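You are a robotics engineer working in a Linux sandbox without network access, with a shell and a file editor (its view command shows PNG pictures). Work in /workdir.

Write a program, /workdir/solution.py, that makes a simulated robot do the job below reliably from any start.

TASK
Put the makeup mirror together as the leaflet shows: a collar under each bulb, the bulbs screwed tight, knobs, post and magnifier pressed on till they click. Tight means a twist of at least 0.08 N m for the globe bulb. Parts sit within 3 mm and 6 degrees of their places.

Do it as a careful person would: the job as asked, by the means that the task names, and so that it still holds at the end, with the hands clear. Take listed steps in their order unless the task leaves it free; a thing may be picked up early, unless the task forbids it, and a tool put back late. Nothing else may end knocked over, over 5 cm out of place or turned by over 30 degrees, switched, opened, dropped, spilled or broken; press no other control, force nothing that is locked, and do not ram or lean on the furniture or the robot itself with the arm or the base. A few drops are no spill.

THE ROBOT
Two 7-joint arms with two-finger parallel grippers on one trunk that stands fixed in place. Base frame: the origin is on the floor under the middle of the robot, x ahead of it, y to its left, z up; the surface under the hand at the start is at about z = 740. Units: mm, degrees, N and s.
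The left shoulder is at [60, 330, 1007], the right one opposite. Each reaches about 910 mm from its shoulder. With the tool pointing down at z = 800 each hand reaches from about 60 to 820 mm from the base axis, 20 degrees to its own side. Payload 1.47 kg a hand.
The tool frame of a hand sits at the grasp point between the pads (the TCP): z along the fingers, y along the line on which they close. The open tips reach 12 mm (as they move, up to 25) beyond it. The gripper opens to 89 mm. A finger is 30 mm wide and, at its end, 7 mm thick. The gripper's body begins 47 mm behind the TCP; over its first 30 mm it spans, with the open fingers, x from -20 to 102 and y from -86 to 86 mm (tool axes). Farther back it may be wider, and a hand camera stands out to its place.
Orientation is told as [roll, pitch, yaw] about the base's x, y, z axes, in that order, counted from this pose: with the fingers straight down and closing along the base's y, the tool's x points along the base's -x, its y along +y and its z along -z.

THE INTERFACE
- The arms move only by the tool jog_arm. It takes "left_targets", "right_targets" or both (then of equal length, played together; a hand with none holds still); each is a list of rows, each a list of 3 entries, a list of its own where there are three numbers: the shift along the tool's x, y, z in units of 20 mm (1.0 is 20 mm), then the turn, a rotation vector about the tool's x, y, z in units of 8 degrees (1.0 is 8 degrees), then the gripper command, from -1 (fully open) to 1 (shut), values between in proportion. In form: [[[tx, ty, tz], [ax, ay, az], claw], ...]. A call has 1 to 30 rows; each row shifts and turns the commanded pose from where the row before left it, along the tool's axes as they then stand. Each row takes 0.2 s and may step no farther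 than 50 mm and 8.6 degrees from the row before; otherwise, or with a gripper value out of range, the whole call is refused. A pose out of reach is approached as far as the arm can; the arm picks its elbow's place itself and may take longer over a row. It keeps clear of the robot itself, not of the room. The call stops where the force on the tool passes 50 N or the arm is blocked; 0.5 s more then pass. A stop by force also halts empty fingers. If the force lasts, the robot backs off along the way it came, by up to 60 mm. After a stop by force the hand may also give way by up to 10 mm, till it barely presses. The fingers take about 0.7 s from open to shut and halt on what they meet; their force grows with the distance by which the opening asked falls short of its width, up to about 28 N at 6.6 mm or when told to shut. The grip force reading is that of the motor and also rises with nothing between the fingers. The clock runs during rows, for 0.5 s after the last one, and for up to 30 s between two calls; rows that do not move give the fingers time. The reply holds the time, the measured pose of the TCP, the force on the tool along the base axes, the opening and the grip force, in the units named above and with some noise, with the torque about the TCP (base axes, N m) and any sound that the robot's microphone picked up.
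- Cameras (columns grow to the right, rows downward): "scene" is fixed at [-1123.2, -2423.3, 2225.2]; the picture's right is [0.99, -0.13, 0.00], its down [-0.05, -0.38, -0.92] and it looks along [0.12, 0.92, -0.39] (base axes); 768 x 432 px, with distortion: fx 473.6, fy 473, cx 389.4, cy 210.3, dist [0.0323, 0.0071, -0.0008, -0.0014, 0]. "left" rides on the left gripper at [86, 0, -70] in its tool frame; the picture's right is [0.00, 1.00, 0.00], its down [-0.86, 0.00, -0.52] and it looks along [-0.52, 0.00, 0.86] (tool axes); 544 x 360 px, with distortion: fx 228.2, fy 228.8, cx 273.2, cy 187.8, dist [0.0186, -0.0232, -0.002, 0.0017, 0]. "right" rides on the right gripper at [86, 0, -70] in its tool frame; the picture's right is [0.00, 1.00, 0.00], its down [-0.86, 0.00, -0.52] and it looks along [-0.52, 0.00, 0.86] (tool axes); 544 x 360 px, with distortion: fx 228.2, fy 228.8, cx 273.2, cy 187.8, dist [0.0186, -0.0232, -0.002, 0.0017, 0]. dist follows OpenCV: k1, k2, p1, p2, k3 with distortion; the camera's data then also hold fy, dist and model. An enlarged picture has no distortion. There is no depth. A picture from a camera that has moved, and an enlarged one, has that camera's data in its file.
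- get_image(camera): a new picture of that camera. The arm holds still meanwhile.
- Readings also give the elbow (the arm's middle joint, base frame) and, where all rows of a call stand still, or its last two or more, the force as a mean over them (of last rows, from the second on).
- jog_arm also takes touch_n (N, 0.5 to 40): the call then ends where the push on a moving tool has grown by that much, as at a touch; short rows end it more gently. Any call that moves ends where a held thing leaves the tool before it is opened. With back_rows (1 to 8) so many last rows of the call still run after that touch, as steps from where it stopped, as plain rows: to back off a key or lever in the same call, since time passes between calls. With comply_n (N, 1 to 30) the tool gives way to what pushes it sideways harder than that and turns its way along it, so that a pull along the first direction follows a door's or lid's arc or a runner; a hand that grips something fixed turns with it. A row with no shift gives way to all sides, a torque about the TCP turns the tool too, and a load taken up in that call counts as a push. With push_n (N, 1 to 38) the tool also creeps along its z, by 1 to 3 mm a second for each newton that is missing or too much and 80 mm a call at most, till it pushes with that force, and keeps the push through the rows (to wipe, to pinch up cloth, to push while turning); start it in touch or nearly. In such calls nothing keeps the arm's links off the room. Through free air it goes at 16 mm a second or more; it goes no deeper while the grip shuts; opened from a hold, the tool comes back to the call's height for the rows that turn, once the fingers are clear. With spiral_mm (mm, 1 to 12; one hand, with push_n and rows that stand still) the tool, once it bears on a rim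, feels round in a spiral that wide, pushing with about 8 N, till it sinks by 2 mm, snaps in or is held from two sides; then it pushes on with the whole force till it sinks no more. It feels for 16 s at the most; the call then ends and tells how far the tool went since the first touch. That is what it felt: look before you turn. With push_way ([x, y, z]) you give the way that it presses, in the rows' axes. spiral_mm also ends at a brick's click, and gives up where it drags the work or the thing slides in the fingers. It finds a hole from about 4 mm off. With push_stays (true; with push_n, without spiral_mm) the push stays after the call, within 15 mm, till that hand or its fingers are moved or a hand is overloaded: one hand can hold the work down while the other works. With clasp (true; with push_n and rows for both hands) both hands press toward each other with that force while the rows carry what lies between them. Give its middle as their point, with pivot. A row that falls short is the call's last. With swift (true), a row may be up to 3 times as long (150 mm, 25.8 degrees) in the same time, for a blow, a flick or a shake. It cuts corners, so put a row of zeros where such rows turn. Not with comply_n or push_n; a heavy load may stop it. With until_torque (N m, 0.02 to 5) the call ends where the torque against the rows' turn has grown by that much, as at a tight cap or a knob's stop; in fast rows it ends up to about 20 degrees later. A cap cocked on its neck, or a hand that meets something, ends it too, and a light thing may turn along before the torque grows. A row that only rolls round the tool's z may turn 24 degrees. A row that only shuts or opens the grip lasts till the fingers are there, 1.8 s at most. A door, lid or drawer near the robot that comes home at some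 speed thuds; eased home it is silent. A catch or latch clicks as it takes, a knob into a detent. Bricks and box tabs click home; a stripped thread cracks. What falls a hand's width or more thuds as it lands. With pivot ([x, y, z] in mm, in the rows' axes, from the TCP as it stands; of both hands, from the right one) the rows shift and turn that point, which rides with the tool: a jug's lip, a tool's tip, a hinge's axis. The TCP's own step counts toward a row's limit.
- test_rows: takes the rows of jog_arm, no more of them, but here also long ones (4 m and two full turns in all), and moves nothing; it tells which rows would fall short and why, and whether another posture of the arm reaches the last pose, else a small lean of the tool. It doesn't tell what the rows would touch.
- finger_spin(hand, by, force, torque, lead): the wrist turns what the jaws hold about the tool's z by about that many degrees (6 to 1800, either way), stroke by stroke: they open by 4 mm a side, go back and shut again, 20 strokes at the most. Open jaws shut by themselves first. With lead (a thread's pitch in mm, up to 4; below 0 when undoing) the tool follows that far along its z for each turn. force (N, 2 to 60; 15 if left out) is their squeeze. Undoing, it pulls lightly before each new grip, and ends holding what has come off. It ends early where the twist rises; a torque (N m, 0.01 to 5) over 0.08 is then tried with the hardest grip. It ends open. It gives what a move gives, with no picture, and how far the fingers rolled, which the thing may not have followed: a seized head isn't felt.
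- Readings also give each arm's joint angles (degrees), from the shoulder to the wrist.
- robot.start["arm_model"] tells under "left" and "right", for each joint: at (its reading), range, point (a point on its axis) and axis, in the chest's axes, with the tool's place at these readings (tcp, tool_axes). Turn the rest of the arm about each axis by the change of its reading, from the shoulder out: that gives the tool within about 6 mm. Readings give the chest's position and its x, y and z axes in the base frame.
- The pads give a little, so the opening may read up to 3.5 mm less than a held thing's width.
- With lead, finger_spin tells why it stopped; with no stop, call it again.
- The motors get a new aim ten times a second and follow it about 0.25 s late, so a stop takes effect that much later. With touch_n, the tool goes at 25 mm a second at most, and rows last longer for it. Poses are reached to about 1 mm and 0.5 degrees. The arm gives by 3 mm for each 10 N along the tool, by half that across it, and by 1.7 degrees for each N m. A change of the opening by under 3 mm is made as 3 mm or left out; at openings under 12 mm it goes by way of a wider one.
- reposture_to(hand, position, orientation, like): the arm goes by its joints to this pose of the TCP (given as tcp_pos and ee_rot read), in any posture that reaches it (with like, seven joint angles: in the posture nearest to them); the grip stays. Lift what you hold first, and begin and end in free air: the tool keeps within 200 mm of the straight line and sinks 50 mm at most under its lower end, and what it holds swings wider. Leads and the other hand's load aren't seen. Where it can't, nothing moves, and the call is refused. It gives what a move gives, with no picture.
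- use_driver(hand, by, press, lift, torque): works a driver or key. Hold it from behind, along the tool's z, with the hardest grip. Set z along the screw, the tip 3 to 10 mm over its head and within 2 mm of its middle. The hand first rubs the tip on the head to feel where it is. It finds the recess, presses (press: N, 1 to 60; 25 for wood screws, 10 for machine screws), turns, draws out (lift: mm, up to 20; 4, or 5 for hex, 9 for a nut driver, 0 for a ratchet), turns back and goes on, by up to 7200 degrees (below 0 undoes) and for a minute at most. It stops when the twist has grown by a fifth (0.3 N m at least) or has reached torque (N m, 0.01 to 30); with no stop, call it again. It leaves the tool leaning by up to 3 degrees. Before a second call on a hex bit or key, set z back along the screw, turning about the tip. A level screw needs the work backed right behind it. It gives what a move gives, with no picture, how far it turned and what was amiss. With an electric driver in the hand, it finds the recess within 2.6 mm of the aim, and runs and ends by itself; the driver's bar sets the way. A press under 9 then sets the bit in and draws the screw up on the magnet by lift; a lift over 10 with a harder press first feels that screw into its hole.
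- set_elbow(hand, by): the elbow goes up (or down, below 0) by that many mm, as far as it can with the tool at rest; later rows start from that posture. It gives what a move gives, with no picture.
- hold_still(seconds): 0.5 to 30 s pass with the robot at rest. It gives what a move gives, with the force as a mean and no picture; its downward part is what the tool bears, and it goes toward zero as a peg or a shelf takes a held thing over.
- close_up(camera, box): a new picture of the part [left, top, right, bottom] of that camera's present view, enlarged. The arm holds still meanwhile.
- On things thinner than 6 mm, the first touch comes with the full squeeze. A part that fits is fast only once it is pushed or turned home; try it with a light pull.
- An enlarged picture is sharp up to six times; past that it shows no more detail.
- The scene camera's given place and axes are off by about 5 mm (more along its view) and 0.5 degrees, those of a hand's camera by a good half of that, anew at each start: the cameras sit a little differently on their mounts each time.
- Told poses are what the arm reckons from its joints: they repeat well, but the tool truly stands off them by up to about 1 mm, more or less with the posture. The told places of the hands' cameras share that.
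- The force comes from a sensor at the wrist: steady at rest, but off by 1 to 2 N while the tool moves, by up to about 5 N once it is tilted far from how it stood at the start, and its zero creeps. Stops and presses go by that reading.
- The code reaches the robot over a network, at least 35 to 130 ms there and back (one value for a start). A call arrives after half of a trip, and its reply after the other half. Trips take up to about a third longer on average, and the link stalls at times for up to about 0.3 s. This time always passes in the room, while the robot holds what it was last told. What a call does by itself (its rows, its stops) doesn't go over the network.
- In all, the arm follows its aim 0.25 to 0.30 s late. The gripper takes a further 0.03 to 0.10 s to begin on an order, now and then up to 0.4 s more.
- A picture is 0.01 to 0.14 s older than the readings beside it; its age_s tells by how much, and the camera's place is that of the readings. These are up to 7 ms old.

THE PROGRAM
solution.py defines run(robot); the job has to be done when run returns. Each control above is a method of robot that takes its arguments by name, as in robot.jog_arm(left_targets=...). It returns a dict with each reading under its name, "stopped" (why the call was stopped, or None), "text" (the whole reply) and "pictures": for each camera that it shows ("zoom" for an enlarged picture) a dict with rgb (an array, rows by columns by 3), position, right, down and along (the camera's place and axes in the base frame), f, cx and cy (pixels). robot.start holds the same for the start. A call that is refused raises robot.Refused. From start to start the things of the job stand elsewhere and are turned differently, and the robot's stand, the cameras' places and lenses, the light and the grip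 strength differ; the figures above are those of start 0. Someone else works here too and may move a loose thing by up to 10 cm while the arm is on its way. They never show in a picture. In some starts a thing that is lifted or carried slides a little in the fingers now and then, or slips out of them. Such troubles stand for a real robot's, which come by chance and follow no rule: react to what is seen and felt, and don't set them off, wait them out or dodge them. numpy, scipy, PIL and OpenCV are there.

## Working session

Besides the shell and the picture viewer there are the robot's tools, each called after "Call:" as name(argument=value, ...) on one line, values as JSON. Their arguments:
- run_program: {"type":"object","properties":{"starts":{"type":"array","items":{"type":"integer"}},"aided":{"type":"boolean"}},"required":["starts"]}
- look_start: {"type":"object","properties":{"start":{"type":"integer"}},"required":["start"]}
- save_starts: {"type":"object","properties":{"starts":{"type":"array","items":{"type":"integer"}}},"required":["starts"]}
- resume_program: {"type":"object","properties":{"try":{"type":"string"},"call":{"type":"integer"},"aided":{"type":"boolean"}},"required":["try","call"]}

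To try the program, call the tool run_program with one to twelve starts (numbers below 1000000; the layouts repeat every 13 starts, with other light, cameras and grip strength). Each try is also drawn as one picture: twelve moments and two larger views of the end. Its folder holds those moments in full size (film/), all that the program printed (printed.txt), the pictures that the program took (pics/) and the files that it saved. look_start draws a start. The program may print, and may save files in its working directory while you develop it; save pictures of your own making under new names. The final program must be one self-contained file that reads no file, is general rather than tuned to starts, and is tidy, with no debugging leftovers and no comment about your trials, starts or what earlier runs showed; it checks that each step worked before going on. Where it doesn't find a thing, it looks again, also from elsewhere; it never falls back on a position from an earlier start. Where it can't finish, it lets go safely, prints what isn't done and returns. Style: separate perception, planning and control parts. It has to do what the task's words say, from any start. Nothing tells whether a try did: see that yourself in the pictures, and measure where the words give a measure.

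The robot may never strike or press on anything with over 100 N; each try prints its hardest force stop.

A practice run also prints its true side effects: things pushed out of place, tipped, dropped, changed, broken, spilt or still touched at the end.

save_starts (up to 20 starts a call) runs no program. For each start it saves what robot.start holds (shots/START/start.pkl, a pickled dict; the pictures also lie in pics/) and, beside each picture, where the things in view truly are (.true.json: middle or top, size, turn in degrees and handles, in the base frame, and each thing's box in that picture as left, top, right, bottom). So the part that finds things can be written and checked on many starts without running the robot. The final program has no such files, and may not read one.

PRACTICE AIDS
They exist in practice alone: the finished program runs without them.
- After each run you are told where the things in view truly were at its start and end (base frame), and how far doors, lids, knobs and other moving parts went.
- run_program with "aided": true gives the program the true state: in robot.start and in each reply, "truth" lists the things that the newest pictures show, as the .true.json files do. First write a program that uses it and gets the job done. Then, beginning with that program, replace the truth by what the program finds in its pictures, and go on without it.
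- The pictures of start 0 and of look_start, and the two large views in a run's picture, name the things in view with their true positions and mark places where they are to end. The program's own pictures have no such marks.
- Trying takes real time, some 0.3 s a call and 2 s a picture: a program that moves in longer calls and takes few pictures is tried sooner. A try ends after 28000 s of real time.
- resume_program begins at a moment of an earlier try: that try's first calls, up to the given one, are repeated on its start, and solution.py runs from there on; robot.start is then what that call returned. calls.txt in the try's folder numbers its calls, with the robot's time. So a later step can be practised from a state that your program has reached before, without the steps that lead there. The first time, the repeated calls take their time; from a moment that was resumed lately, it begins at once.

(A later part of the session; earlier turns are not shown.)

```bash
cd /workdir; cat dev/lib.py; cat /tmp/t5.py; cat /tmp/t6.py; cat solution.py
```

```text
import glob,json,pickle,os,sys
_src=''.join(open(f).read() for f in sorted(glob.glob('/workdir/dev/src/*.py')))
open('/tmp/all_src.py','w').write(_src)
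exec(compile(_src,'/tmp/all_src.py','exec'))
NOM=Pose([86,0,-70],Rotation.from_matrix(np.array([[0,1,0],[-.856,0,-.517],[-.517,0,.856]]).T).as_matrix())
def loadpic(png):
    d=json.load(open(png[:-4]+'.json')); d['rgb']=cv2.imread(png)[:,:,::-1].copy(); return d
def overlay(view,items,scale=1,crop=None):
    im=cv2.resize(view.rgb[:,:,::-1],None,fx=scale,fy=scale,interpolation=cv2.INTER_CUBIC).copy(); allp=[]
    for it in items:
        o=Outline(view,it[0],it[1],screens=it[2] if len(it)>2 else ())
        if len(o.points)<2: continue
        off,w,_=o.match(.2)
        for (u,v),ww in zip((o.pixels+.5)*scale-.5,w): cv2.circle(im,(int(round(u)),int(round(v))),1,(0,255,0) if ww>.4 else (0,0,255),-1); allp.append((u,v))
    if crop and allp:
        a=np.array(allp); lo=np.maximum(a.min(0)-crop,0).astype(int); hi=(a.max(0)+crop).astype(int); im=im[lo[1]:hi[1],lo[0]:hi[0]]
    return im[::-1,::-1].copy()
def sheet(ims,cols,out='/tmp/z.png',cell=(400,330),labels=None):
    cs=[]
    for i,im in enumerate(ims):
        s=min(cell[0]/im.shape[1],cell[1]/im.shape[0]); im=cv2.resize(im,None,fx=s,fy=s,interpolation=cv2.INTER_AREA); c=np.zeros((cell[1],cell[0],3),np.uint8); c[:im.shape[0],:im.shape[1]]=im[:cell[1],:cell[0]]
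        if labels: cv2.putText(c,str(labels[i]),(3,cell[1]-6),0,.45,(0,255,255),1)
        cs.append(c)
    while len(cs)%cols: cs.append(cs[0]*0)
    cv2.imwrite(out,np.vstack([np.hstack(cs[i:i+cols]) for i in range(0,len(cs),cols)]))
def V(png,op=89): return View(loadpic(png),NOM,NOM,op)
def tune(d,ev,steps=(1,.5,.2,.2,.1),keys=None):
    s,fs=ev(d,None)
    for st in steps:
        for key in keys or d:
            for sg in (1,-1):
                while True:
                    e=dict(d); e[key]=round(d[key]+sg*st,2)
                    try: s2,f2=ev(e,fs)
                    except Exception: break
                    if s2<=s: break
                    d,s,fs=e,s2,f2
    return d,s,fs
STARTS=[26,27,28,29,30,31,33,34,35,36,37,38]
def data(s): return pickle.load(open(f'/workdir/runs/012_start{s}/data.pkl','rb'))
def told(D,h):
    st=D['start']; return Pose(st[h+'_tcp_pos'],Rotation.from_euler('xyz',st[h+'_ee_rot'],degrees=True).as_matrix()@TOOL_DOWN).inverse()@camera_pose(st['pictures'][h])
np.set_printoptions(precision=2,suppress=True,linewidth=200)
def calib(vs):
    sh=FINGER_EDGES; sw=[Sweep(v,v.tool.p) for v in vs]; out=[]
    for dz in (-6,-3,0,3,6):
        st=vs[0].tool.shifted(dz*unit(vs[0].tool.p-vs[0].camera.p))
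        p=np.mean([s.best(sh,st,9,spacing=.8).pose.p for s in sw],0)
        out.append(fit_contour(vs,sh,Pose(p,st.R),4,.35,widths=(2,1.5,1,.6,.3,.2,.15),spin=.35))
    f=max(out,key=lambda f:f.score); return f.pose.inverse()@vs[0].camera
def load(s):
    D=data(s); D['told']={h:told(D,h) for h in HANDS}; D['mount']={h:Pose(*m) for h,m in pickle.load(open('/workdir/dev/mounts.pkl','rb'))[s].items()}
    D['V']=lambda p,h: View(p,D['told'][h],D['mount'][h],89,h)
    for v in D['views']: v['v']=D['V'](v['pic'],v['hand'])
    M=[t for t in D['truth'] if t['name']=='makeup mirror'][0]; D['M']=Pose([*M['centre'][:2],775],turn(UP,M['yaw']))
    return D
def scene_of(s):
    d=pickle.load(open(f'/tmp/scene{s}.pkl','rb')); C=Scene(); C.room=d['room']; C.table=Box(*d['table'])
    for k,v in d['poses'].items(): setattr(C,k,Pose(*v))
    K={k.name:k for k in LEAFLET_ORDER}
    for n,p,R in d['things']: C.add(Thing(K[n],Pose(p,R)))
    return C
def kins():
    st=pickle.load(open('/workdir/shots/0/start.pkl','rb')); return {h:Kinematics(st['arm_model'][h],np.array(st['chest position'])) for h in HANDS}
exec(open('/workdir/dev/lib.py').read())
os.chdir('/tmp')
out={}
for s in [int(a) for a in sys.argv[1:]]:
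    D=load(s); t=time.time(); S=Survey([v['v'] for v in D['views']]); C=Scene(); C.update(S)
    print(s,{k.name:C.missing(k) for k in LEAFLET_ORDER if C.missing(k)},angle(C.mirror.axis,UP),C.mirror.p-D['M'].p,round(time.time()-t))
    st={k:getattr(C,k) for k in ('mat','mirror','tray','holder')}
    pickle.dump(dict(poses={k:(v.p,v.R) for k,v in st.items() if v},table=(C.table.low,C.table.high),room=C.room,things=[(t.kind.name,t.pose.p,t.pose.R) for t in C.things]),open(f'/tmp/scene{s}.pkl','wb'))
exec(open('/workdir/dev/lib.py').read())
os.chdir('/tmp')
def gd(k,g):
    w=g([0,0,k.waist]); return 'p%.0f%s x%.0f d%.0f'%(math.degrees(math.atan2(-g.axis[0],-g.axis[2])),'s%.0f'%math.degrees(math.asin(g.axis[1])) if abs(g.axis[1])>.1 else '',w[0],tip_depth(k.width)-w[2])
for s in [int(a) for a in sys.argv[1:]]:
    C=scene_of(s); P=Planner(C,kins()); t=time.time(); print('==',s)
    for k in LEAFLET_ORDER:
        seats=sorted([x for x in C.seats if x.kind is k],key=lambda x:-min(np.linalg.norm(C.place(x).p-K.shoulder) for K in P.kinematics.values()))
        out=[]
        for seat in seats:
            o=''
            for n in range(3):
                if not C.loose(k): break
                L=P.carry(k,C.place(seat),C.loose(k))
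                if not np.isfinite(L.cost): o+='FAIL'; break
                o+='%s%.1f[%s]%s'%(L.take.hand[0],L.cost,gd(k,L.grip),'' if L.final else '>')
                L.thing.pose=L.goal
                if L.final:
                    seat.thing=L.thing; seat.done=True
                    if k is BULBS: m,st=P.screw(L.thing,L.goal); o+='S%s%.1f/%d/%.0f'%((m.hand or '-')[0],m.cost,st,angle(m.tool.axis,-UP) if m.hand else 0)
                    elif k is not COLLARS: m=P.press(L.thing); o+='P%s%.1f/%.0f'%(m.hand[0],m.cost,angle(m.tool.axis,-UP))
                    break
            out.append(o)
        print(k.name[:3],' | '.join(out))
    print(round(time.time()-t),'s')
import numpy as np, math, cv2, pickle, os, sys
from scipy.spatial.transform import Rotation as Rot
R0=np.diag([-1.,1.,-1.])
def rpy2R(rpy): return Rot.from_euler('xyz',rpy,degrees=True).as_matrix()@R0
def R2rpy(R): return Rot.from_matrix(R@R0.T).as_euler('xyz',degrees=True)
class Bot:
    def __init__(s,robot):
        s.r=robot; s.last=robot.start; s.claw={'left':-1.,'right':-1.}; s.n=0
    def pose(s,h): return np.array(s.last[h+'_tcp_pos'],float), rpy2R(s.last[h+'_ee_rot'])
    def rows(s,h,p,R,claw=None,step=40,astep=8,start=None):
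        p0,Ra=start or s.pose(h)
        if claw is None: claw=s.claw[h]
        rv=Rot.from_matrix(Ra.T@R).as_rotvec()
        n=max(1,math.ceil(np.linalg.norm(p-p0)/step),math.ceil(np.degrees(np.linalg.norm(rv))/astep))
        out=[];Rc=Ra
        for i in range(n):
            d=Rc.T@(p-p0)/n
            out.append([(d/20).tolist(),(np.degrees(rv/n)/8).tolist(),claw])
            Rc=Rc@Rot.from_rotvec(rv/n).as_matrix()
        return out
    def jog(s,h,rows,**k):
        for i in range(0,len(rows),30):
            s.last=s.r.jog_arm(**{h+'_targets':rows[i:i+30]},**k)
            if s.last['stopped']: break
        s.claw[h]=rows[-1][2]
        return s.last
    def move(s,h,p,rpy,claw=None,step=40,astep=8,**k):
        R=rpy2R(rpy) if np.ndim(rpy)==1 else rpy
        return s.jog(h,s.rows(h,np.array(p,float),R,claw,step,astep),**k)
    def pic(s,h,box=None):
        r=s.r.get_image(camera=h) if box is None else s.r.close_up(camera=h,box=box)
        return r
def proj(pic,P):
    P=np.atleast_2d(np.array(P,float))-pic['position']
    x=P@pic['right'];y=P@pic['down'];z=P@pic['along']
    x=x/z;y=y/z
    if 'dist' in pic:
        k1,k2,p1,p2,k3=pic['dist'];r2=x*x+y*y;k=1+k1*r2+k2*r2*r2+k3*r2**3
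        x,y=x*k+2*p1*x*y+p2*(r2+2*x*x),y*k+p1*(r2+2*y*y)+2*p2*x*y
    return np.c_[pic['cx']+pic['f']*x,pic['cy']+pic.get('fy',pic['f'])*y]
def zoom_at(b,h,P,half_mm):
    p,R=b.pose(h)
    s=b.r.start['pictures'][h]
    pic=dict(s); pic['position']=p+R@[86,0,-70]; pic['right']=R@[0,1,0]; pic['down']=R@[-.856,0,-.517]; pic['along']=R@[-.517,0,.856]
    u,v=proj(pic,P)[0]; d=(np.array(P)-pic['position'])@pic['along']; hh=half_mm/d*pic['f']
    box=[max(0,u-hh*1.5),max(0,v-hh),min(544,u+hh*1.5),min(360,v+hh)]
    return b.r.close_up(camera=h,box=[int(x) for x in box])
def brief(r,h): return f"t={r['time']} p={r[h+'_tcp_pos']} r={r[h+'_ee_rot']} F={r[h+'_contact_force']} T={r[h+'_ft_torque']} w={r[h+'_gripper_width']} g={r[h+'_gripper_force']} q={r[h+'_joint angles']} | "+' | '.join(l for l in r['text'].split('\n') if not l.startswith(('time','left_','right_','chest')))
def savepic(tag,r,cam,b,h):
    pickle.dump(dict(pic=r['pictures'][cam],pose=b.pose(h),hand=h,last={k:v for k,v in b.last.items() if k!='pictures'}),open(f'{tag}.pkl','wb'))
def goto(b,h,p,rpy):
    R=rpy2R(rpy) if np.ndim(rpy)==1 else rpy
    q,c=Kin(b.r.start if 'arm_model' in b.r.start else pickle.load(open('/workdir/shots/0/start.pkl','rb')),h).best(p,R)
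    b.last=b.r.reposture_to(hand=h,position=[float(x) for x in p],orientation=R2rpy(R).tolist(),like=q.tolist())
    print('goto',p,np.round(q),brief(b.last,h))
def rot_z(a):
    c, s = np.cos(a), np.sin(a); o, l = np.zeros_like(c), np.ones_like(c)
    return np.stack([np.stack([c, -s, o], -1), np.stack([s, c, o], -1), np.stack([o, o, l], -1)], -2)
def rot_y(a):
    c, s = np.cos(a), np.sin(a); o, l = np.zeros_like(c), np.ones_like(c)
    return np.stack([np.stack([c, o, s], -1), np.stack([o, l, o], -1), np.stack([-s, o, c], -1)], -2)
class Kin:
    def __init__(self, start, hand):
        m = start['arm_model'][hand]
        rot, shift, points, axes = np.eye(3), np.zeros(3), [], []
        for point, axis, at in zip(np.array(m['point']), np.array(m['axis']), np.radians(m['at'])):
            points.append(rot @ point + shift); axes.append(rot @ axis)
            turn = Rot.from_rotvec(-at * axis / np.linalg.norm(axis)).as_matrix()
            shift = shift + rot @ (point - turn @ point); rot = rot @ turn
        flat = np.array([1., 0., 1.])
        self.shoulder = points[1] + np.array(start['chest position'])
        self.upper = (points[3] - points[1]) * flat
        self.fore = (points[5] - points[3]) * flat
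        self.hand = (rot @ m['tcp'] + shift - points[5]) * flat
        self.tool = np.round(rot @ np.array(m['tool_axes']).T)
        self.sign = np.round(np.array(axes).sum(1))
        self.low, self.high = np.array(m['range']).T
    def forward(self, q):
        a = np.radians(np.asarray(q, float) * self.sign)
        r3 = rot_z(a[..., 0]) @ rot_y(a[..., 1]) @ rot_z(a[..., 2])
        r4 = r3 @ rot_y(a[..., 3])
        r6 = r4 @ rot_z(a[..., 4]) @ rot_y(a[..., 5])
        elbow = self.shoulder + r3 @ self.upper
        wrist = elbow + r4 @ self.fore
        return wrist + r6 @ self.hand, r6 @ rot_z(a[..., 6]) @ self.tool, elbow, wrist
    def postures(self, p, R, step=4.):
        a7 = np.radians(np.arange(-172, 172.1, step))
        r6 = R @ self.tool.T @ rot_z(-a7)
        d = p - r6 @ self.hand - self.shoulder
        lu, lf = np.linalg.norm(self.upper), np.linalg.norm(self.fore)
        cosine = ((d * d).sum(1) - lu * lu - lf * lf) / (2 * lu * lf)
        ok = np.abs(cosine) < 1
        a7, r6, d, cosine = a7[ok], r6[ok], d[ok], cosine[ok]
        q4 = np.arccos(cosine) + np.arctan2(self.upper[0], self.upper[2]) - np.arctan2(self.fore[0], self.fore[2])
        d4 = rot_y(-q4) @ self.upper + self.fore
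        d6 = np.einsum('nji,nj->ni', r6, d)
        ratio = d4[:, 2] / np.hypot(d6[:, 0], d6[:, 2])
        ok = np.abs(ratio) < 1
        a7, r6, d, q4, d4, d6, ratio = (v[ok] for v in (a7, r6, d, q4, d4, d6, ratio))
        out = []
        for side in (1, -1):
            q6 = -np.arctan2(d6[:, 0], d6[:, 2]) + side * np.arccos(ratio)
            r5 = r6 @ rot_y(-q6)
            d5 = np.einsum('nji,nj->ni', r5, d)
            a5 = np.arctan2(-d5[:, 1] * np.sign(d4[:, 0]), d5[:, 0] * np.sign(d4[:, 0]))
            r3 = r5 @ rot_z(-a5) @ rot_y(-q4)
            for s in (1, -1):
                q2 = s * np.arccos(np.clip(r3[:, 2, 2], -1, 1))
                a1 = np.arctan2(s * r3[:, 1, 2], s * r3[:, 0, 2])
                a3 = np.arctan2(s * r3[:, 2, 1], -s * r3[:, 2, 0])
                out.append(np.stack([a1, q2, a3, q4, a5, q6, a7], 1))
        q = (np.degrees(np.vstack(out)) * self.sign + 180) % 360 - 180
        return q[((q > self.low + 3) & (q < self.high - 3)).all(1)]
    def cost(self, q):
        near = np.minimum(q - self.low, self.high - q)
        return (np.maximum(0, 20 - near) ** 2).sum(-1) / 200 + (q[..., 2] / 50) ** 2 + (q[..., 4] / 70) ** 2 + (np.maximum(0, 50 - q[..., 3]) / 12) ** 2 + (q[..., 0] / 120) ** 2
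    def best(self, p, R):
        q = self.postures(np.array(p, float), R)
        if not len(q): return None, np.inf
        c = self.cost(q); i = np.argmin(c)
        return q[i], c[i]
def go(b,h,p,rpy):
    R=rpy2R(rpy) if np.ndim(rpy)==1 else rpy
    q,c=Kin(b.r.start,h).best(p,R)
    if q is None: return False
    try: b.last=b.r.reposture_to(hand=h,position=[float(x) for x in p],orientation=R2rpy(R).tolist(),like=q.tolist())
    except b.r.Refused: return False
    b.last=b.r.hold_still(seconds=0.5); return True
def camgoto(b,h,cam,target,yaw):
    d=np.array(target,float)-cam; d/=np.linalg.norm(d)
    R=rpy2R([0,31.1,yaw])
    a=R@np.array([-.517,0,.856]); ax=np.cross(a,d); R=Rot.from_rotvec(ax/max(1e-9,np.linalg.norm(ax))*np.arcsin(np.linalg.norm(ax))).as_matrix()@R
    return go(b,h,np.array(cam)-R@[86,0,-70],R)
def uv(b,h,P):
    p,R=b.pose(h); pic=dict(b.r.start['pictures'][h]); pic['position']=p+R@[86,0,-70]; pic['right']=R@[0,1,0]; pic['down']=R@[-.856,0,-.517]; pic['along']=R@[-.517,0,.856]
    return proj(pic,P)[0],(np.array(P)-pic['position'])@pic['along']
def zoom(b,h,P,half):
    (u,v),d=uv(b,h,P); hh=max(30,half/d*228)
    if not(15<u<530 and 15<v<345 and d>0): return None
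    u=np.clip(u,hh*1.5,544-hh*1.5); v=np.clip(v,hh,360-hh)
    return b.r.close_up(camera=h,box=[int(x) for x in (u-hh*1.5,v-hh,u+hh*1.5,v+hh)])['pictures']['zoom']
def run(robot):
    b=Bot(robot)
    out={'start':{k:v for k,v in robot.start.items()},'views':[],'fingers':{},'calib':{'left':[],'right':[]},'side':[]}
    things=list(robot.start['truth']); done=[]
    M=[t for t in things if t['name']=='makeup mirror'][0]; RM=Rot.from_euler('z',M['yaw'],degrees=True).as_matrix()
    feats=[np.array([*M['centre'][:2],782])+RM@[x,y,0] for x,y in [(sx*120.5,yy) for sx in (1,-1) for yy in (-81.5,0,81.5)]+[(62,-102),(-62,-102),(0,-97)]]
    for h,s in (('right',-1),('left',1)): go(b,h,[300,s*(240 if s>0 else 330),1000],[0,0,180])
    for h,s in (('right',-1),('left',1)):
        views=[((540,-150,1060),(540,-150)),((720,-150,1060),(720,-150)),((720,-450,1060),(720,-450)),((540,-450,1060),(540,-450))] if s<0 else [((540,100,1060),(540,100)),((720,100,1060),(720,100)),((700,200,1080),(720,380)),((540,200,1080),(540,380))]
        for i,(cam,t) in enumerate(views):
            camgoto(b,h,np.array(cam,float),[*t,745],180)
            r=b.pic(h); V=dict(pic=r['pictures'][h],hand=h,zooms=[]); out['views'].append(V)
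            for t in r['truth']:
                if not any(np.linalg.norm(np.array(t['centre'])-o['centre'])<8 for o in things): things.append(t)
            for t in things:
                (u,v),d=uv(b,h,t['centre'])
                if t['name'] in ('makeup mirror','board') or t in done or not(70<u<475 and 30<v<260) or (v>205 and (150<u<215 or 330<u<395)): continue
                done.append(t); V['zooms'].append((t,zoom(b,h,t['centre'],42)))
            if i==(3 if s<0 else 0): out['fingers'][h]=[b.pic(h,box)['pictures']['zoom'] for box in ([130,215,250,295],[297,215,417,295])]
        f=min(feats[:6],key=lambda f:np.hypot(f[0]-60,f[1]-s*330)); near=sorted(feats,key=lambda g:np.linalg.norm(g-f))[:4]
        for rpy in ([0,0,180],[0,0,100],[0,0,260],[0,25,180],[0,-25,180-s*40]):
            if go(b,h,f+[0,0,75],rpy): out['calib'][h].append([z for z in (zoom(b,h,g,16) for g in near[:3]) if z])
        if M['centre'][:2]==[613,-63]:
            if s<0:
                for c,t in (((462+150,-291-60,850),(462,-291,760)),((524+60,-273-110,830),(524,-273,772))):
                    if camgoto(b,h,np.array(c,float)+[0,0,60],t,180): out['side'].append(zoom(b,h,t,30))
            else:
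                for t in ((473,303,769),(615,351,760),(690,315,769)):
                    if camgoto(b,h,np.array(t,float)+[0,0,200],t,180): out['side'].append(zoom(b,h,t,34))
        go(b,h,[300,s*(240 if s>0 else 330),1000],[0,0,180])
    out['truth']=things
    pickle.dump(out,open('data.pkl','wb'))
```

View /workdir/start0/pics/000_scene.png

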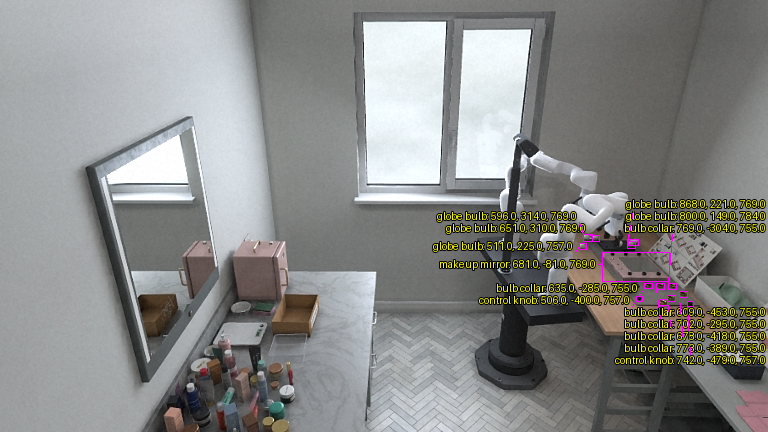

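```bash
cd /workdir; ls runs | head -40; ls runs/012_start26 runs/012_start26/pics | head -30; cat dev/exp1.py dev/exp2.py | head -120; cat start0/pics/000_right.json; ls pics
```

```text
002_start1
003_start0
004_start0
005_start0
006_start0
007_start13
007_start14
007_start15
007_start16
007_start17
007_start18
007_start19
007_start20
007_start21
007_start22
007_start23
007_start25
008_start3
009_start3
010_start3
011_start3
012_start26
012_start27
012_start28
012_start29
012_start30
012_start31
012_start33
012_start34
012_start35
012_start36
012_start37
012_start38
runs/012_start26:
calls.txt
data.pkl
film
film.png
pics
printed.txt
solution.py

runs/012_start26/pics:
000_left.json
000_left.png
000_right.json
000_right.png
000_scene.json
000_scene.png
008_right.json
008_right.png
009_zoom.json
009_zoom.png
010_zoom.json
010_zoom.png
011_zoom.json
011_zoom.png
012_zoom.json
012_zoom.png
013_zoom.json
013_zoom.png
017_right.json
017_right.png
LOG=open('log.txt','w')
def L(*a): print(*a,file=LOG,flush=True)
def br(r,h): return f"t={r['time']} p={r[h+'_tcp_pos']} r={r[h+'_ee_rot']} F={r[h+'_contact_force']} T={r[h+'_ft_torque']} w={r[h+'_gripper_width']} | "+' | '.join(l for l in r['text'].split('\n') if not l.startswith(('time','left_','right_','chest','truth','right joints','left joints','stops so')))[:200].replace('the force on the tool changed by as much as was asked; the commanded pose now lies on the row\'s line, as far along as the tool got','touch')
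def go(b,h,p,rpy):
    R=rpy2R(rpy) if np.ndim(rpy)==1 else rpy
    q,c=Kin(pickle.load(open('/workdir/shots/0/start.pkl','rb')),h).best(p,R)
    b.last=b.r.reposture_to(hand=h,position=[float(x) for x in p],orientation=R2rpy(R).tolist(),like=q.tolist())
def claw(w): return float(np.clip(1-w/44.5,-1,1))
def grip(b,h,c): b.jog(h,[[[0,0,0],[0,0,0],c]]); L('grip',br(b.last,h))
def fine(b,h,p,rpy):
    b.move(h,p,rpy,step=20)
    for i in range(3):
        if np.linalg.norm(b.pose(h)[0]-p)<0.3: break
        b.move(h,p,rpy)
    L('at',np.round(p,1),br(b.last,h))
def down(b,h,d,touch,step=2):
    n=math.ceil(d/step); b.jog(h,[[[0,0,d/n/20],[0,0,0],b.claw[h]]]*n,touch_n=touch); L('down',d,touch,br(b.last,h))
def truth(b,h,name=None):
    r=b.pic(h)
    L('truth',[(t['name'].split()[-1],t['centre'],t['yaw'],t['tilt']) for t in r['truth'] if name is None or name in t['name'] or 'mirror' in t['name']])
def pick(b,h,xy,z,w,tip,rpy):
    go(b,h,[*xy,z+90],rpy); grip(b,h,claw(w+16)); fine(b,h,np.array([*xy,z+tip]),rpy); grip(b,h,1); b.move(h,[*xy,z+100],rpy)

def push(b,h,f,n=6,**k):
    b.jog(h,[[[0,0,0],[0,0,0],b.claw[h]]]*n,push_n=f,**k); L('push',f,br(b.last,h))
def run(robot):
    b=Bot(robot); h='right'
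    go(b,'left',[300,240,1000],[0,0,180])
    M=np.array([613.,-63]); loc=lambda x,y: M+[y,-x]
    rpy=[0,0,180]
    for xy,s,off in (((670,-355),(121,-82),(0,0)),((599,-324),(121,0),(1.5,0)),((664,-271),(121,82),(3,0)),((732,-271),(-121,-82),(0,2))):
        L('--- collar',off)
        pick(b,h,xy,749,36,26.5,rpy)
        t=loc(*s)+off
        go(b,h,[*t,850],rpy); fine(b,h,np.array([*t,789+26.5+4]),rpy)
        b.r.close_up(camera=h,box=[200,180,345,290])
        down(b,h,22,3); push(b,h,6)
        b.r.close_up(camera=h,box=[200,180,345,290])
        grip(b,h,claw(52)); b.move(h,[*t,860],rpy); truth(b,h,'collar')
    for xy,z,s,off in (((492,-447),749,(62,-102),0),((715,-502),740,(-62,-102),1.5)):
        L('--- knob',off)
        pick(b,h,xy,z,24,28,rpy)
        t=loc(*s)+[off,0]
        go(b,h,[*t,850],rpy); fine(b,h,np.array([*t,786+28+4]),rpy)
        down(b,h,22,3); 
        for f in (4,8,12,16,22,30): push(b,h,f)
        b.r.close_up(camera=h,box=[200,180,345,290])
        grip(b,h,claw(40)); b.move(h,[*t,860],rpy); truth(b,h,'knob')
    L('--- post')
    pick(b,h,(524,-273),764,18,26,rpy)
    t=loc(0,-97)
    go(b,h,[*t,860],rpy); fine(b,h,np.array([*t,774+11+26+4]),rpy)
    down(b,h,22,3); 
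    for f in (4,8,12,16,22,30): push(b,h,f)
    b.r.close_up(camera=h,box=[200,180,345,290])
    grip(b,h,claw(40)); b.move(h,[*t,870],rpy); truth(b,h,'post')
    L('--- magn')
    pick(b,h,(462,-291),749,50,30,rpy)
    go(b,h,[*t,880],rpy); fine(b,h,np.array([*t,804+30+4]),rpy)
    down(b,h,22,3); 
    for f in (4,8,12,16,22,30): push(b,h,f)
    b.r.close_up(camera=h,box=[170,170,375,300])
    grip(b,h,claw(70)); b.move(h,[*t,890],rpy); truth(b,h,'magn')
    b.r.close_up(camera=h,box=[170,100,375,300])
def go(b,h,p,rpy):
    R=rpy2R(rpy) if np.ndim(rpy)==1 else rpy
    q,c=Kin(b.r.start,h).best(p,R)
    if q is None: return False
    try: b.last=b.r.reposture_to(hand=h,position=[float(x) for x in p],orientation=R2rpy(R).tolist(),like=q.tolist())
    except b.r.Refused: return False
    b.last=b.r.hold_still(seconds=0.5); return True
def camgoto(b,h,cam,target,yaw):
    d=np.array(target,float)-cam; d/=np.linalg.norm(d)
    R=rpy2R([0,31.1,yaw])
    a=R@np.array([-.517,0,.856]); ax=np.cross(a,d); R=Rot.from_rotvec(ax/max(1e-9,np.linalg.norm(ax))*np.arcsin(np.linalg.norm(ax))).as_matrix()@R
    return go(b,h,np.array(cam)-R@[86,0,-70],R)
def uv(b,h,P):
    p,R=b.pose(h); pic=dict(b.r.start['pictures'][h]); pic['position']=p+R@[86,0,-70]; pic['right']=R@[0,1,0]; pic['down']=R@[-.856,0,-.517]; pic['along']=R@[-.517,0,.856]
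    return proj(pic,P)[0],(np.array(P)-pic['position'])@pic['along']
def zoom(b,h,P,half):
    (u,v),d=uv(b,h,P); hh=max(30,half/d*228)
    if not(15<u<530 and 15<v<345 and d>0): return None
    u=np.clip(u,hh*1.5,544-hh*1.5); v=np.clip(v,hh,360-hh)
    return b.r.close_up(camera=h,box=[int(x) for x in (u-hh*1.5,v-hh,u+hh*1.5,v+hh)])['pictures']['zoom']
def run(robot):
    b=Bot(robot)
    out={'start':{k:v for k,v in robot.start.items()},'views':[],'fingers':{},'calib':{'left':[],'right':[]},'side':[]}
    things=list(robot.start['truth']); done=[]
    M=[t for t in things if t['name']=='makeup mirror'][0]; RM=Rot.from_euler('z',M['yaw'],degrees=True).as_matrix()
    feats=[np.array([*M['centre'][:2],782])+RM@[x,y,0] for x,y in [(sx*120.5,yy) for sx in (1,-1) for yy in (-81.5,0,81.5)]+[(62,-102),(-62,-102),(0,-97)]]
    for h,s in (('right',-1),('left',1)): go(b,h,[300,s*(240 if s>0 else 330),1000],[0,0,180])
    for h,s in (('right',-1),('left',1)):
        views=[((540,-150,1060),(540,-150)),((720,-150,1060),(720,-150)),((720,-450,1060),(720,-450)),((540,-450,1060),(540,-450))] if s<0 else [((540,100,1060),(540,100)),((720,100,1060),(720,100)),((700,200,1080),(720,380)),((540,200,1080),(540,380))]
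        for i,(cam,t) in enumerate(views):
            camgoto(b,h,np.array(cam,float),[*t,745],180)
            r=b.pic(h); V=dict(pic=r['pictures'][h],hand=h,zooms=[]); out['views'].append(V)
            for t in r['truth']:
                if not any(np.linalg.norm(np.array(t['centre'])-o['centre'])<8 for o in things): things.append(t)
            for t in things:
                (u,v),d=uv(b,h,t['centre'])
                if t['name'] in ('makeup mirror','board') or t in done or not(70<u<475 and 30<v<260) or (v>205 and (150<u<215 or 330<u<395)): continue
                done.append(t); V['zooms'].append((t,zoom(b,h,t['centre'],42)))
            if i==(3 if s<0 else 0): out['fingers'][h]=[b.pic(h,box)['pictures']['zoom'] for box in ([130,215,250,295],[297,215,417,295])]
        f=min(feats[:6],key=lambda f:np.hypot(f[0]-60,f[1]-s*330)); near=sorted(feats,key=lambda g:np.linalg.norm(g-f))[:4]
        for rpy in ([0,0,180],[0,0,100],[0,0,260],[0,25,180],[0,-25,180-s*40]):
            if go(b,h,f+[0,0,75],rpy): out['calib'][h].append([z for z in (zoom(b,h,g,16) for g in near[:3]) if z])
        if M['centre'][:2]==[613,-63]:
            if s<0:
                for c,t in (((462+150,-291-60,850),(462,-291,760)),((524+60,-273-110,830),(524,-273,772))):
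                    if camgoto(b,h,np.array(c,float)+[0,0,60],t,180): out['side'].append(zoom(b,h,t,30))
            else:
                for t in ((473,303,769),(615,351,760),(690,315,769)):
                    if camgoto(b,h,np.array(t,float)+[0,0,200],t,180): out['side'].append(zoom(b,h,t,34))
        go(b,h,[300,s*(240 if s>0 else 330),1000],[0,0,180])
    out['truth']=things
    pickle.dump(out,open('data.pkl','wb'))
{"position": [329.5, -203.2, 1086.3], "right": [0.0009, 1.0, 0.0002], "down": [0.8555, -0.0009, 0.5178], "along": [0.5178, -0.0003, -0.8555], "f": 228.2, "cx": 273.2, "cy": 187.8, "fy": 228.8, "dist": [0.0186, -0.0232, -0.002, 0.0017, 0], "model": "radial", "age_s": 0.028}
```

```bash
cd /workdir; ls runs/008_start3 runs/009_start3 runs/010_start3 runs/011_start3 | head -50; cut -c1-260 runs/008_start3/log.txt | head -60
```

```text
runs/008_start3:
calls.txt
film
film.png
log.txt
pics
printed.txt
solution.py

runs/009_start3:
calls.txt
film
film.png
log.txt
pics
printed.txt
solution.py

runs/010_start3:
calls.txt
film
film.png
log.txt
pics
printed.txt
solution.py

runs/011_start3:
calls.txt
film
film.png
log.txt
pics
printed.txt
solution.py
--- collar 0
grip t=9.1 p=[594.3, -237.0, 839.3] r=[0.2, 0.2, -180.0] F=[-0.2, -0.1, -0.2] T=[0.02, -0.03, 0.01] w=52.0 | right joints allow a turn about the tool's z of: [200.0, -220.0]
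at [ 594.  -237.   775.5] t=13.3 p=[594.9, -234.1, 775.8] r=[-0.3, 0.3, -179.5] F=[-0.5, -6.1, 1.3] T=[0.06, -0.05, 0.02] w=53.6 | right joints allow a turn about the tool's z of: [200.0, -220.0] | stops so far: 1, the hardest at 50 N
grip t=14.7 p=[595.9, -237.7, 776.8] r=[0.2, 0.3, -179.9] F=[2.3, -9.6, 1.5] T=[-0.18, -0.05, 0.01] w=20.4 | right joints allow a turn about the tool's z of: [200.0, -220.0] | stops so far: 1, the hardest at 50 N
at [ 531.  -184.   819.5] t=20.4 p=[531.4, -183.7, 819.1] r=[-0.5, 0.1, -180.0] F=[-0.2, 0.0, -0.2] T=[0.0, -0.02, 0.0] w=0.0 | right joints allow a turn about the tool's z of: [200.0, -200.0] | stops so far: 1, the hardest at 50 N
down 22 3 t=22.1 p=[531.4, -184.7, 813.3] r=[-0.5, 0.1, -180.0] F=[-0.6, 0.0, 0.4] T=[0.01, -0.07, 0.0] w=0.0 | right joints allow a turn about the tool's z of: [200.0, -230.0] | stops so far: 1, the hardest at 50 N | stopped in row 5 (right hand): the force o
down 14.299999999999955 8 t=23.5 p=[531.4, -184.7, 813.3] r=[-0.5, 0.1, -180.0] F=[-0.5, -0.1, -0.1] T=[0.02, -0.07, 0.01] w=0.0 | right joints allow a turn about the tool's z of: [200.0, -230.0] | stops so far: 1, the hardest at 50 N | stopped in row 4 (right
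grip t=24.8 p=[531.7, -184.3, 813.1] r=[-0.4, 0.1, 180.0] F=[-0.3, -0.5, -0.1] T=[0.07, -0.05, 0.0] w=52.0 | right joints allow a turn about the tool's z of: [200.0, -230.0] | stops so far: 1, the hardest at 50 N
truth [('mirror', [611.0, -56.0, 769.0], -91.0, 0), ('collar', [594.0, -228.0, 755.0], -164.0, 0), ('collar', [599.0, -324.0, 755.0], 84.0, 0), ('collar', [664.0, -271.0, 755.0], -90.0, 0), ('collar', [746.0, -392.0, 755.0], 59.0, 0), ('collar', [732.0, -271.0
--- collar 1.5
grip t=29.6 p=[599.0, -324.2, 839.4] r=[0.0, 0.1, 180.0] F=[-0.1, -0.2, 0.0] T=[0.03, -0.02, 0.0] w=52.0 | right joints allow a turn about the tool's z of: [210.0, -210.0] | stops so far: 1, the hardest at 50 N
at [ 599.  -324.   775.5] t=33.5 p=[599.3, -324.1, 775.0] r=[0.0, -0.4, 180.0] F=[-0.5, -0.1, 0.4] T=[0.03, -0.08, 0.01] w=52.0 | right joints allow a turn about the tool's z of: [210.0, -210.0] | stops so far: 1, the hardest at 50 N
grip t=34.8 p=[599.5, -324.1, 774.8] r=[0.0, -0.5, 180.0] F=[-0.4, -0.3, 0.2] T=[0.03, -0.06, 0.01] w=35.6 | right joints allow a turn about the tool's z of: [210.0, -210.0] | stops so far: 1, the hardest at 50 N
at [ 614.5 -184.   819.5] t=40.5 p=[615.4, -184.7, 820.0] r=[0.0, 0.0, 180.0] F=[-0.1, 0.0, 0.0] T=[0.0, -0.02, 0.01] w=35.6 | right joints allow a turn about the tool's z of: [190.0, -220.0] | stops so far: 1, the hardest at 50 N
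down 22 3 t=42.1 p=[615.1, -184.5, 815.0] r=[0.0, 0.0, 180.0] F=[-0.3, 0.1, 0.6] T=[-0.02, -0.03, 0.01] w=35.6 | right joints allow a turn about the tool's z of: [190.0, -220.0] | stops so far: 1, the hardest at 50 N | stopped in row 5 (right hand): the force 
down 16.0 8 t=43.5 p=[616.1, -184.4, 814.9] r=[0.0, 0.0, 180.0] F=[-0.3, 0.0, 0.5] T=[0.01, -0.06, 0.01] w=35.6 | right joints allow a turn about the tool's z of: [190.0, -220.0] | stops so far: 1, the hardest at 50 N | stopped in row 4 (right hand): the force
grip t=44.9 p=[614.9, -184.1, 815.0] r=[0.0, 0.0, 180.0] F=[-0.1, 0.2, 0.1] T=[-0.03, -0.01, 0.01] w=51.6 | right joints allow a turn about the tool's z of: [190.0, -220.0] | stops so far: 1, the hardest at 50 N
truth [('mirror', [611.0, -56.0, 769.0], -91.0, 0), ('collar', [594.0, -228.0, 755.0], -164.0, 0), ('collar', [617.0, -187.0, 790.0], 75.0, 33), ('collar', [664.0, -271.0, 755.0], -90.0, 0), ('collar', [746.0, -392.0, 755.0], 59.0, 0), ('collar', [732.0, -271.
--- collar 3
grip t=47.9 p=[664.1, -271.3, 839.1] r=[0.0, 0.0, 179.9] F=[-0.2, 0.0, -0.1] T=[-0.01, -0.03, 0.01] w=51.6 | right joints allow a turn about the tool's z of: [200.0, -210.0] | stops so far: 1, the hardest at 50 N
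at [ 664.  -271.   775.5] t=51.8 p=[663.8, -271.2, 775.0] r=[0.0, 0.0, 179.9] F=[-0.4, -0.2, -0.1] T=[0.03, -0.06, 0.01] w=51.6 | right joints allow a turn about the tool's z of: [200.0, -210.0] | stops so far: 1, the hardest at 50 N
grip t=53.6 p=[663.8, -271.2, 775.1] r=[0.0, 0.0, 179.9] F=[-0.3, -0.2, 0.1] T=[0.02, -0.05, 0.01] w=36.0 | right joints allow a turn about the tool's z of: [200.0, -210.0] | stops so far: 1, the hardest at 50 N
at [ 698.  -184.   819.5] t=59.8 p=[697.8, -184.4, 819.7] r=[0.0, 0.0, -179.6] F=[-0.2, -0.4, 0.1] T=[0.06, -0.03, 0.01] w=36.0 | right joints allow a turn about the tool's z of: [180.0, -210.0] | stops so far: 1, the hardest at 50 N
down 22 3 t=61.5 p=[698.1, -184.6, 815.1] r=[0.0, 0.0, -179.6] F=[-0.1, -0.4, 0.1] T=[0.05, -0.03, 0.01] w=36.0 | right joints allow a turn about the tool's z of: [180.0, -210.0] | stops so far: 1, the hardest at 50 N | stopped in row 5 (right hand): the force
down 16.100000000000023 8 t=63.3 p=[698.8, -184.5, 815.1] r=[0.0, 0.0, -179.6] F=[-0.2, -0.1, -0.2] T=[0.01, -0.03, 0.02] w=36.0 | right joints allow a turn about the tool's z of: [180.0, -210.0] | stops so far: 1, the hardest at 50 N | stopped in row 5 (right
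grip t=64.4 p=[697.9, -184.2, 815.2] r=[0.0, 0.0, -179.6] F=[-0.7, -0.1, -0.3] T=[0.01, -0.11, 0.02] w=52.0 | right joints allow a turn about the tool's z of: [180.0, -210.0] | stops so far: 1, the hardest at 50 N
truth [('mirror', [612.0, -56.0, 769.0], -91.0, 0), ('collar', [594.0, -228.0, 755.0], -164.0, 0), ('collar', [617.0, -187.0, 790.0], 75.0, 33), ('collar', [701.0, -187.0, 790.0], -97.0, 33), ('collar', [746.0, -392.0, 755.0], 59.0, 0), ('collar', [732.0, -271
--- knob 0
grip t=68.8 p=[491.9, -447.2, 838.6] r=[0.1, 0.2, -179.8] F=[-0.2, -0.4, -0.1] T=[0.07, -0.04, 0.01] w=40.0 | right joints allow a turn about the tool's z of: [190.0, -160.0] | stops so far: 1, the hardest at 50 N
at [ 492 -447  777] t=72.7 p=[492.7, -447.7, 778.0] r=[-0.1, -0.1, 179.7] F=[0.0, -0.2, -0.1] T=[0.03, 0.0, 0.01] w=40.0 | right joints allow a turn about the tool's z of: [230.0, -200.0] | stops so far: 1, the hardest at 50 N
grip t=73.7 p=[492.7, -447.5, 777.9] r=[0.4, -0.1, 179.7] F=[0.0, -0.5, 0.0] T=[0.07, 0.0, 0.01] w=23.6 | right joints allow a turn about the tool's z of: [230.0, -200.0] | stops so far: 1, the hardest at 50 N
at [ 511. -125.  818.] t=81.5 p=[510.6, -124.9, 818.1] r=[0.2, 0.1, -179.8] F=[-0.5, 0.1, 0.0] T=[-0.01, -0.08, 0.01] w=23.6 | right joints allow a turn about the tool's z of: [160.0, -240.0] | stops so far: 1, the hardest at 50 N
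down 22 3 t=83.2 p=[510.7, -124.8, 812.7] r=[0.2, 0.1, -179.9] F=[-0.2, -0.2, 0.2] T=[0.01, -0.05, 0.02] w=23.6 | right joints allow a turn about the tool's z of: [160.0, -240.0] | stops so far: 1, the hardest at 50 N | stopped in row 5 (right hand): the force
down 4 5 t=84.6 p=[510.8, -124.8, 812.7] r=[0.2, 0.1, -179.8] F=[-0.3, -0.1, 0.1] T=[-0.01, -0.07, 0.02] w=23.6 | right joints allow a turn about the tool's z of: [160.0, -240.0] | stops so far: 1, the hardest at 50 N | stopped in row 4 (right hand): the force
down 4 5 t=86.1 p=[510.8, -124.8, 812.7] r=[0.2, 0.1, -179.8] F=[-0.4, -0.2, 0.2] T=[0.0, -0.07, 0.02] w=23.6 | right joints allow a turn about the tool's z of: [160.0, -240.0] | stops so far: 1, the hardest at 50 N | stopped in row 4 (right hand): the force o
down 4 5 t=87.6 p=[510.9, -124.8, 812.7] r=[0.2, 0.1, -179.8] F=[-0.2, -0.2, 0.3] T=[0.01, -0.03, 0.02] w=23.6 | right joints allow a turn about the tool's z of: [160.0, -240.0] | stops so far: 1, the hardest at 50 N | stopped in row 4 (right hand): the force 
down 4 5 t=89.1 p=[510.7, -124.8, 812.7] r=[0.2, 0.1, -179.8] F=[-0.5, 0.0, -0.3] T=[0.0, -0.08, 0.01] w=23.6 | right joints allow a turn about the tool's z of: [160.0, -240.0] | stops so far: 1, the hardest at 50 N | stopped in row 4 (right hand): the force o
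down 4 5 t=90.6 p=[510.7, -124.8, 812.7] r=[0.2, 0.1, -179.8] F=[-0.6, -0.2, 0.0] T=[0.0, -0.08, 0.02] w=23.6 | right joints allow a turn about the tool's z of: [160.0, -240.0] | stops so far: 1, the hardest at 50 N | stopped in row 4 (right hand): the force o
grip t=91.7 p=[510.7, -124.8, 812.7] r=[0.2, 0.1, -179.8] F=[-0.5, -0.1, -0.4] T=[0.01, -0.08, 0.02] w=39.6 | right joints allow a turn about the tool's z of: [160.0, -240.0] | stops so far: 1, the hardest at 50 N
truth [('mirror', [612.0, -56.0, 769.0], -91.0, 0), ('knob', [513.0, -128.0, 788.0], 170.0, 29), ('knob', [715.0, -502.0, 748.0], -60.0, 0)]
--- knob 1.5
grip t=97.2 p=[715.2, -502.0, 829.8] r=[0.1, 0.0, 180.0] F=[-0.4, -0.3, -0.2] T=[0.05, -0.07, 0.02] w=39.6 | right joints allow a turn about the tool's z of: [210.0, -170.0] | stops so far: 1, the hardest at 50 N
at [ 715 -502  768] t=101.1 p=[714.6, -501.5, 766.5] r=[-0.3, -0.6, 179.7] F=[-1.9, -0.2, 1.9] T=[0.05, -0.39, 0.01] w=39.6 | right joints allow a turn about the tool's z of: [210.0, -180.0] | stops so far: 1, the hardest at 50 N
grip t=102.2 p=[714.6, -501.7, 766.8] r=[0.0, -0.7, 179.5] F=[-1.6, -1.2, 0.7] T=[0.13, -0.26, -0.06] w=24.0 | right joints allow a turn about the tool's z of: [210.0, -180.0] | stops so far: 1, the hardest at 50 N
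at [512.5  -1.  818. ] t=110.3 p=[511.3, -1.6, 818.4] r=[-0.2, 0.1, 180.0] F=[0.1, 0.3, -0.6] T=[-0.04, 0.01, 0.01] w=24.0 | right joints allow a turn about the tool's z of: [170.0, -250.0] | stops so far: 1, the hardest at 50 N
down 22 3 t=112.2 p=[511.5, -0.9, 810.9] r=[-0.1, 0.1, 180.0] F=[-0.3, 0.1, 0.1] T=[-0.02, -0.05, 0.02] w=24.0 | right joints allow a turn about the tool's z of: [170.0, -250.0] | stops so far: 1, the hardest at 50 N | stopped in row 6 (right hand): the force 
down 4 5 t=113.7 p=[511.7, -0.6, 810.9] r=[-0.1, 0.1, 180.0] F=[-0.1, -0.3, 0.2] T=[0.01, -0.01, 0.03] w=24.0 | right joints allow a turn about the tool's z of: [170.0, -250.0] | stops so far: 1, the hardest at 50 N | stopped in row 4 (right hand): the force o
down 4 5 t=115.2 p=[511.7, -0.6, 810.9] r=[-0.1, 0.1, 180.0] F=[-0.3, -0.3, 0.2] T=[0.03, -0.04, 0.02] w=24.0 | right joints allow a turn about the tool's z of: [170.0, -250.0] | stops so far: 1, the hardest at 50 N | stopped in row 4 (right hand): the force o
down 4 5 t=116.7 p=[511.8, -0.6, 810.9] r=[-0.1, 0.1, 180.0] F=[-0.3, -0.1, 0.3] T=[0.01, -0.06, 0.01] w=24.0 | right joints allow a turn about the tool's z of: [170.0, -250.0] | stops so far: 1, the hardest at 50 N | stopped in row 4 (right hand): the force o
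down 4 5 t=118.2 p=[511.8, -0.7, 810.9] r=[-0.1, 0.1, 180.0] F=[-0.3, 0.0, 0.5] T=[0.0, -0.05, 0.01] w=24.0 | right joints allow a turn about the tool's z of: [170.0, -250.0] | stops so far: 1, the hardest at 50 N | stopped in row 4 (right hand): the force on 
down 4 5 t=119.7 p=[512.0, -0.5, 810.9] r=[-0.1, 0.1, 180.0] F=[-0.6, 0.0, 0.6] T=[-0.02, -0.08, 0.01] w=24.0 | right joints allow a turn about the tool's z of: [170.0, -250.0] | stops so far: 1, the hardest at 50 N | stopped in row 4 (right hand): the force o
grip t=120.8 p=[512.0, -0.5, 810.9] r=[-0.1, 0.1, 180.0] F=[-0.4, 0.0, 0.1] T=[0.0, -0.07, 0.01] w=40.0 | right joints allow a turn about the tool's z of: [170.0, -250.0] | stops so far: 1, the hardest at 50 N
truth [('mirror', [612.0, -56.0, 769.0], -91.0, 0), ('knob', [513.0, -128.0, 788.0], 169.0, 29), ('knob', [516.0, -4.0, 788.0], -64.0, 29)]
--- post
grip t=126.2 p=[523.6, -273.3, 854.1] r=[0.0, 0.0, 180.0] F=[-0.3, -0.3, 0.0] T=[0.06, -0.04, 0.02] w=34.0 | right joints allow a turn about the tool's z of: [170.0, -190.0] | stops so far: 1, the hardest at 50 N
at [ 524 -273  790] t=130.1 p=[524.1, -273.1, 790.1] r=[0.0, 0.0, -180.0] F=[-0.2, 0.0, 0.1] T=[0.0, -0.03, 0.01] w=34.0 | right joints allow a turn about the tool's z of: [210.0, -220.0] | stops so far: 1, the hardest at 50 N
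grip t=131.4 p=[524.1, -272.7, 790.2] r=[-0.1, 0.0, -180.0] F=[-0.3, 1.4, 0.1] T=[0.03, -0.05, 0.01] w=18.0 | right joints allow a turn about the tool's z of: [210.0, -220.0] | stops so far: 1, the hardest at 50 N
at [516. -63. 815.] t=137.6 p=[516.6, -62.0, 815.2] r=[0.0, 0.0, -180.0] F=[0.0, -0.3, 0.0] T=[0.04, -0.01, 0.02] w=18.0 | right joints allow a turn about the tool's z of: [180.0, -240.0] | stops so far: 1, the hardest at 50 N
down 22 3 t=139.0 p=[516.9, -62.3, 812.7] r=[0.0, 0.0, -180.0] F=[0.2, 0.1, 0.4] T=[0.0, 0.02, 0.01] w=18.0 | right joints allow a turn about the tool's z of: [180.0, -240.0] | stops so far: 1, the hardest at 50 N | stopped in row 4 (right hand): the force on 
down 4 5 t=140.5 p=[516.9, -62.4, 812.6] r=[0.0, 0.0, -180.0] F=[-0.2, -0.1, 0.6] T=[0.0, 0.0, 0.02] w=18.0 | right joints allow a turn about the tool's z of: [180.0, -240.0] | stops so far: 1, the hardest at 50 N | stopped in row 4 (right hand): the force on 
```

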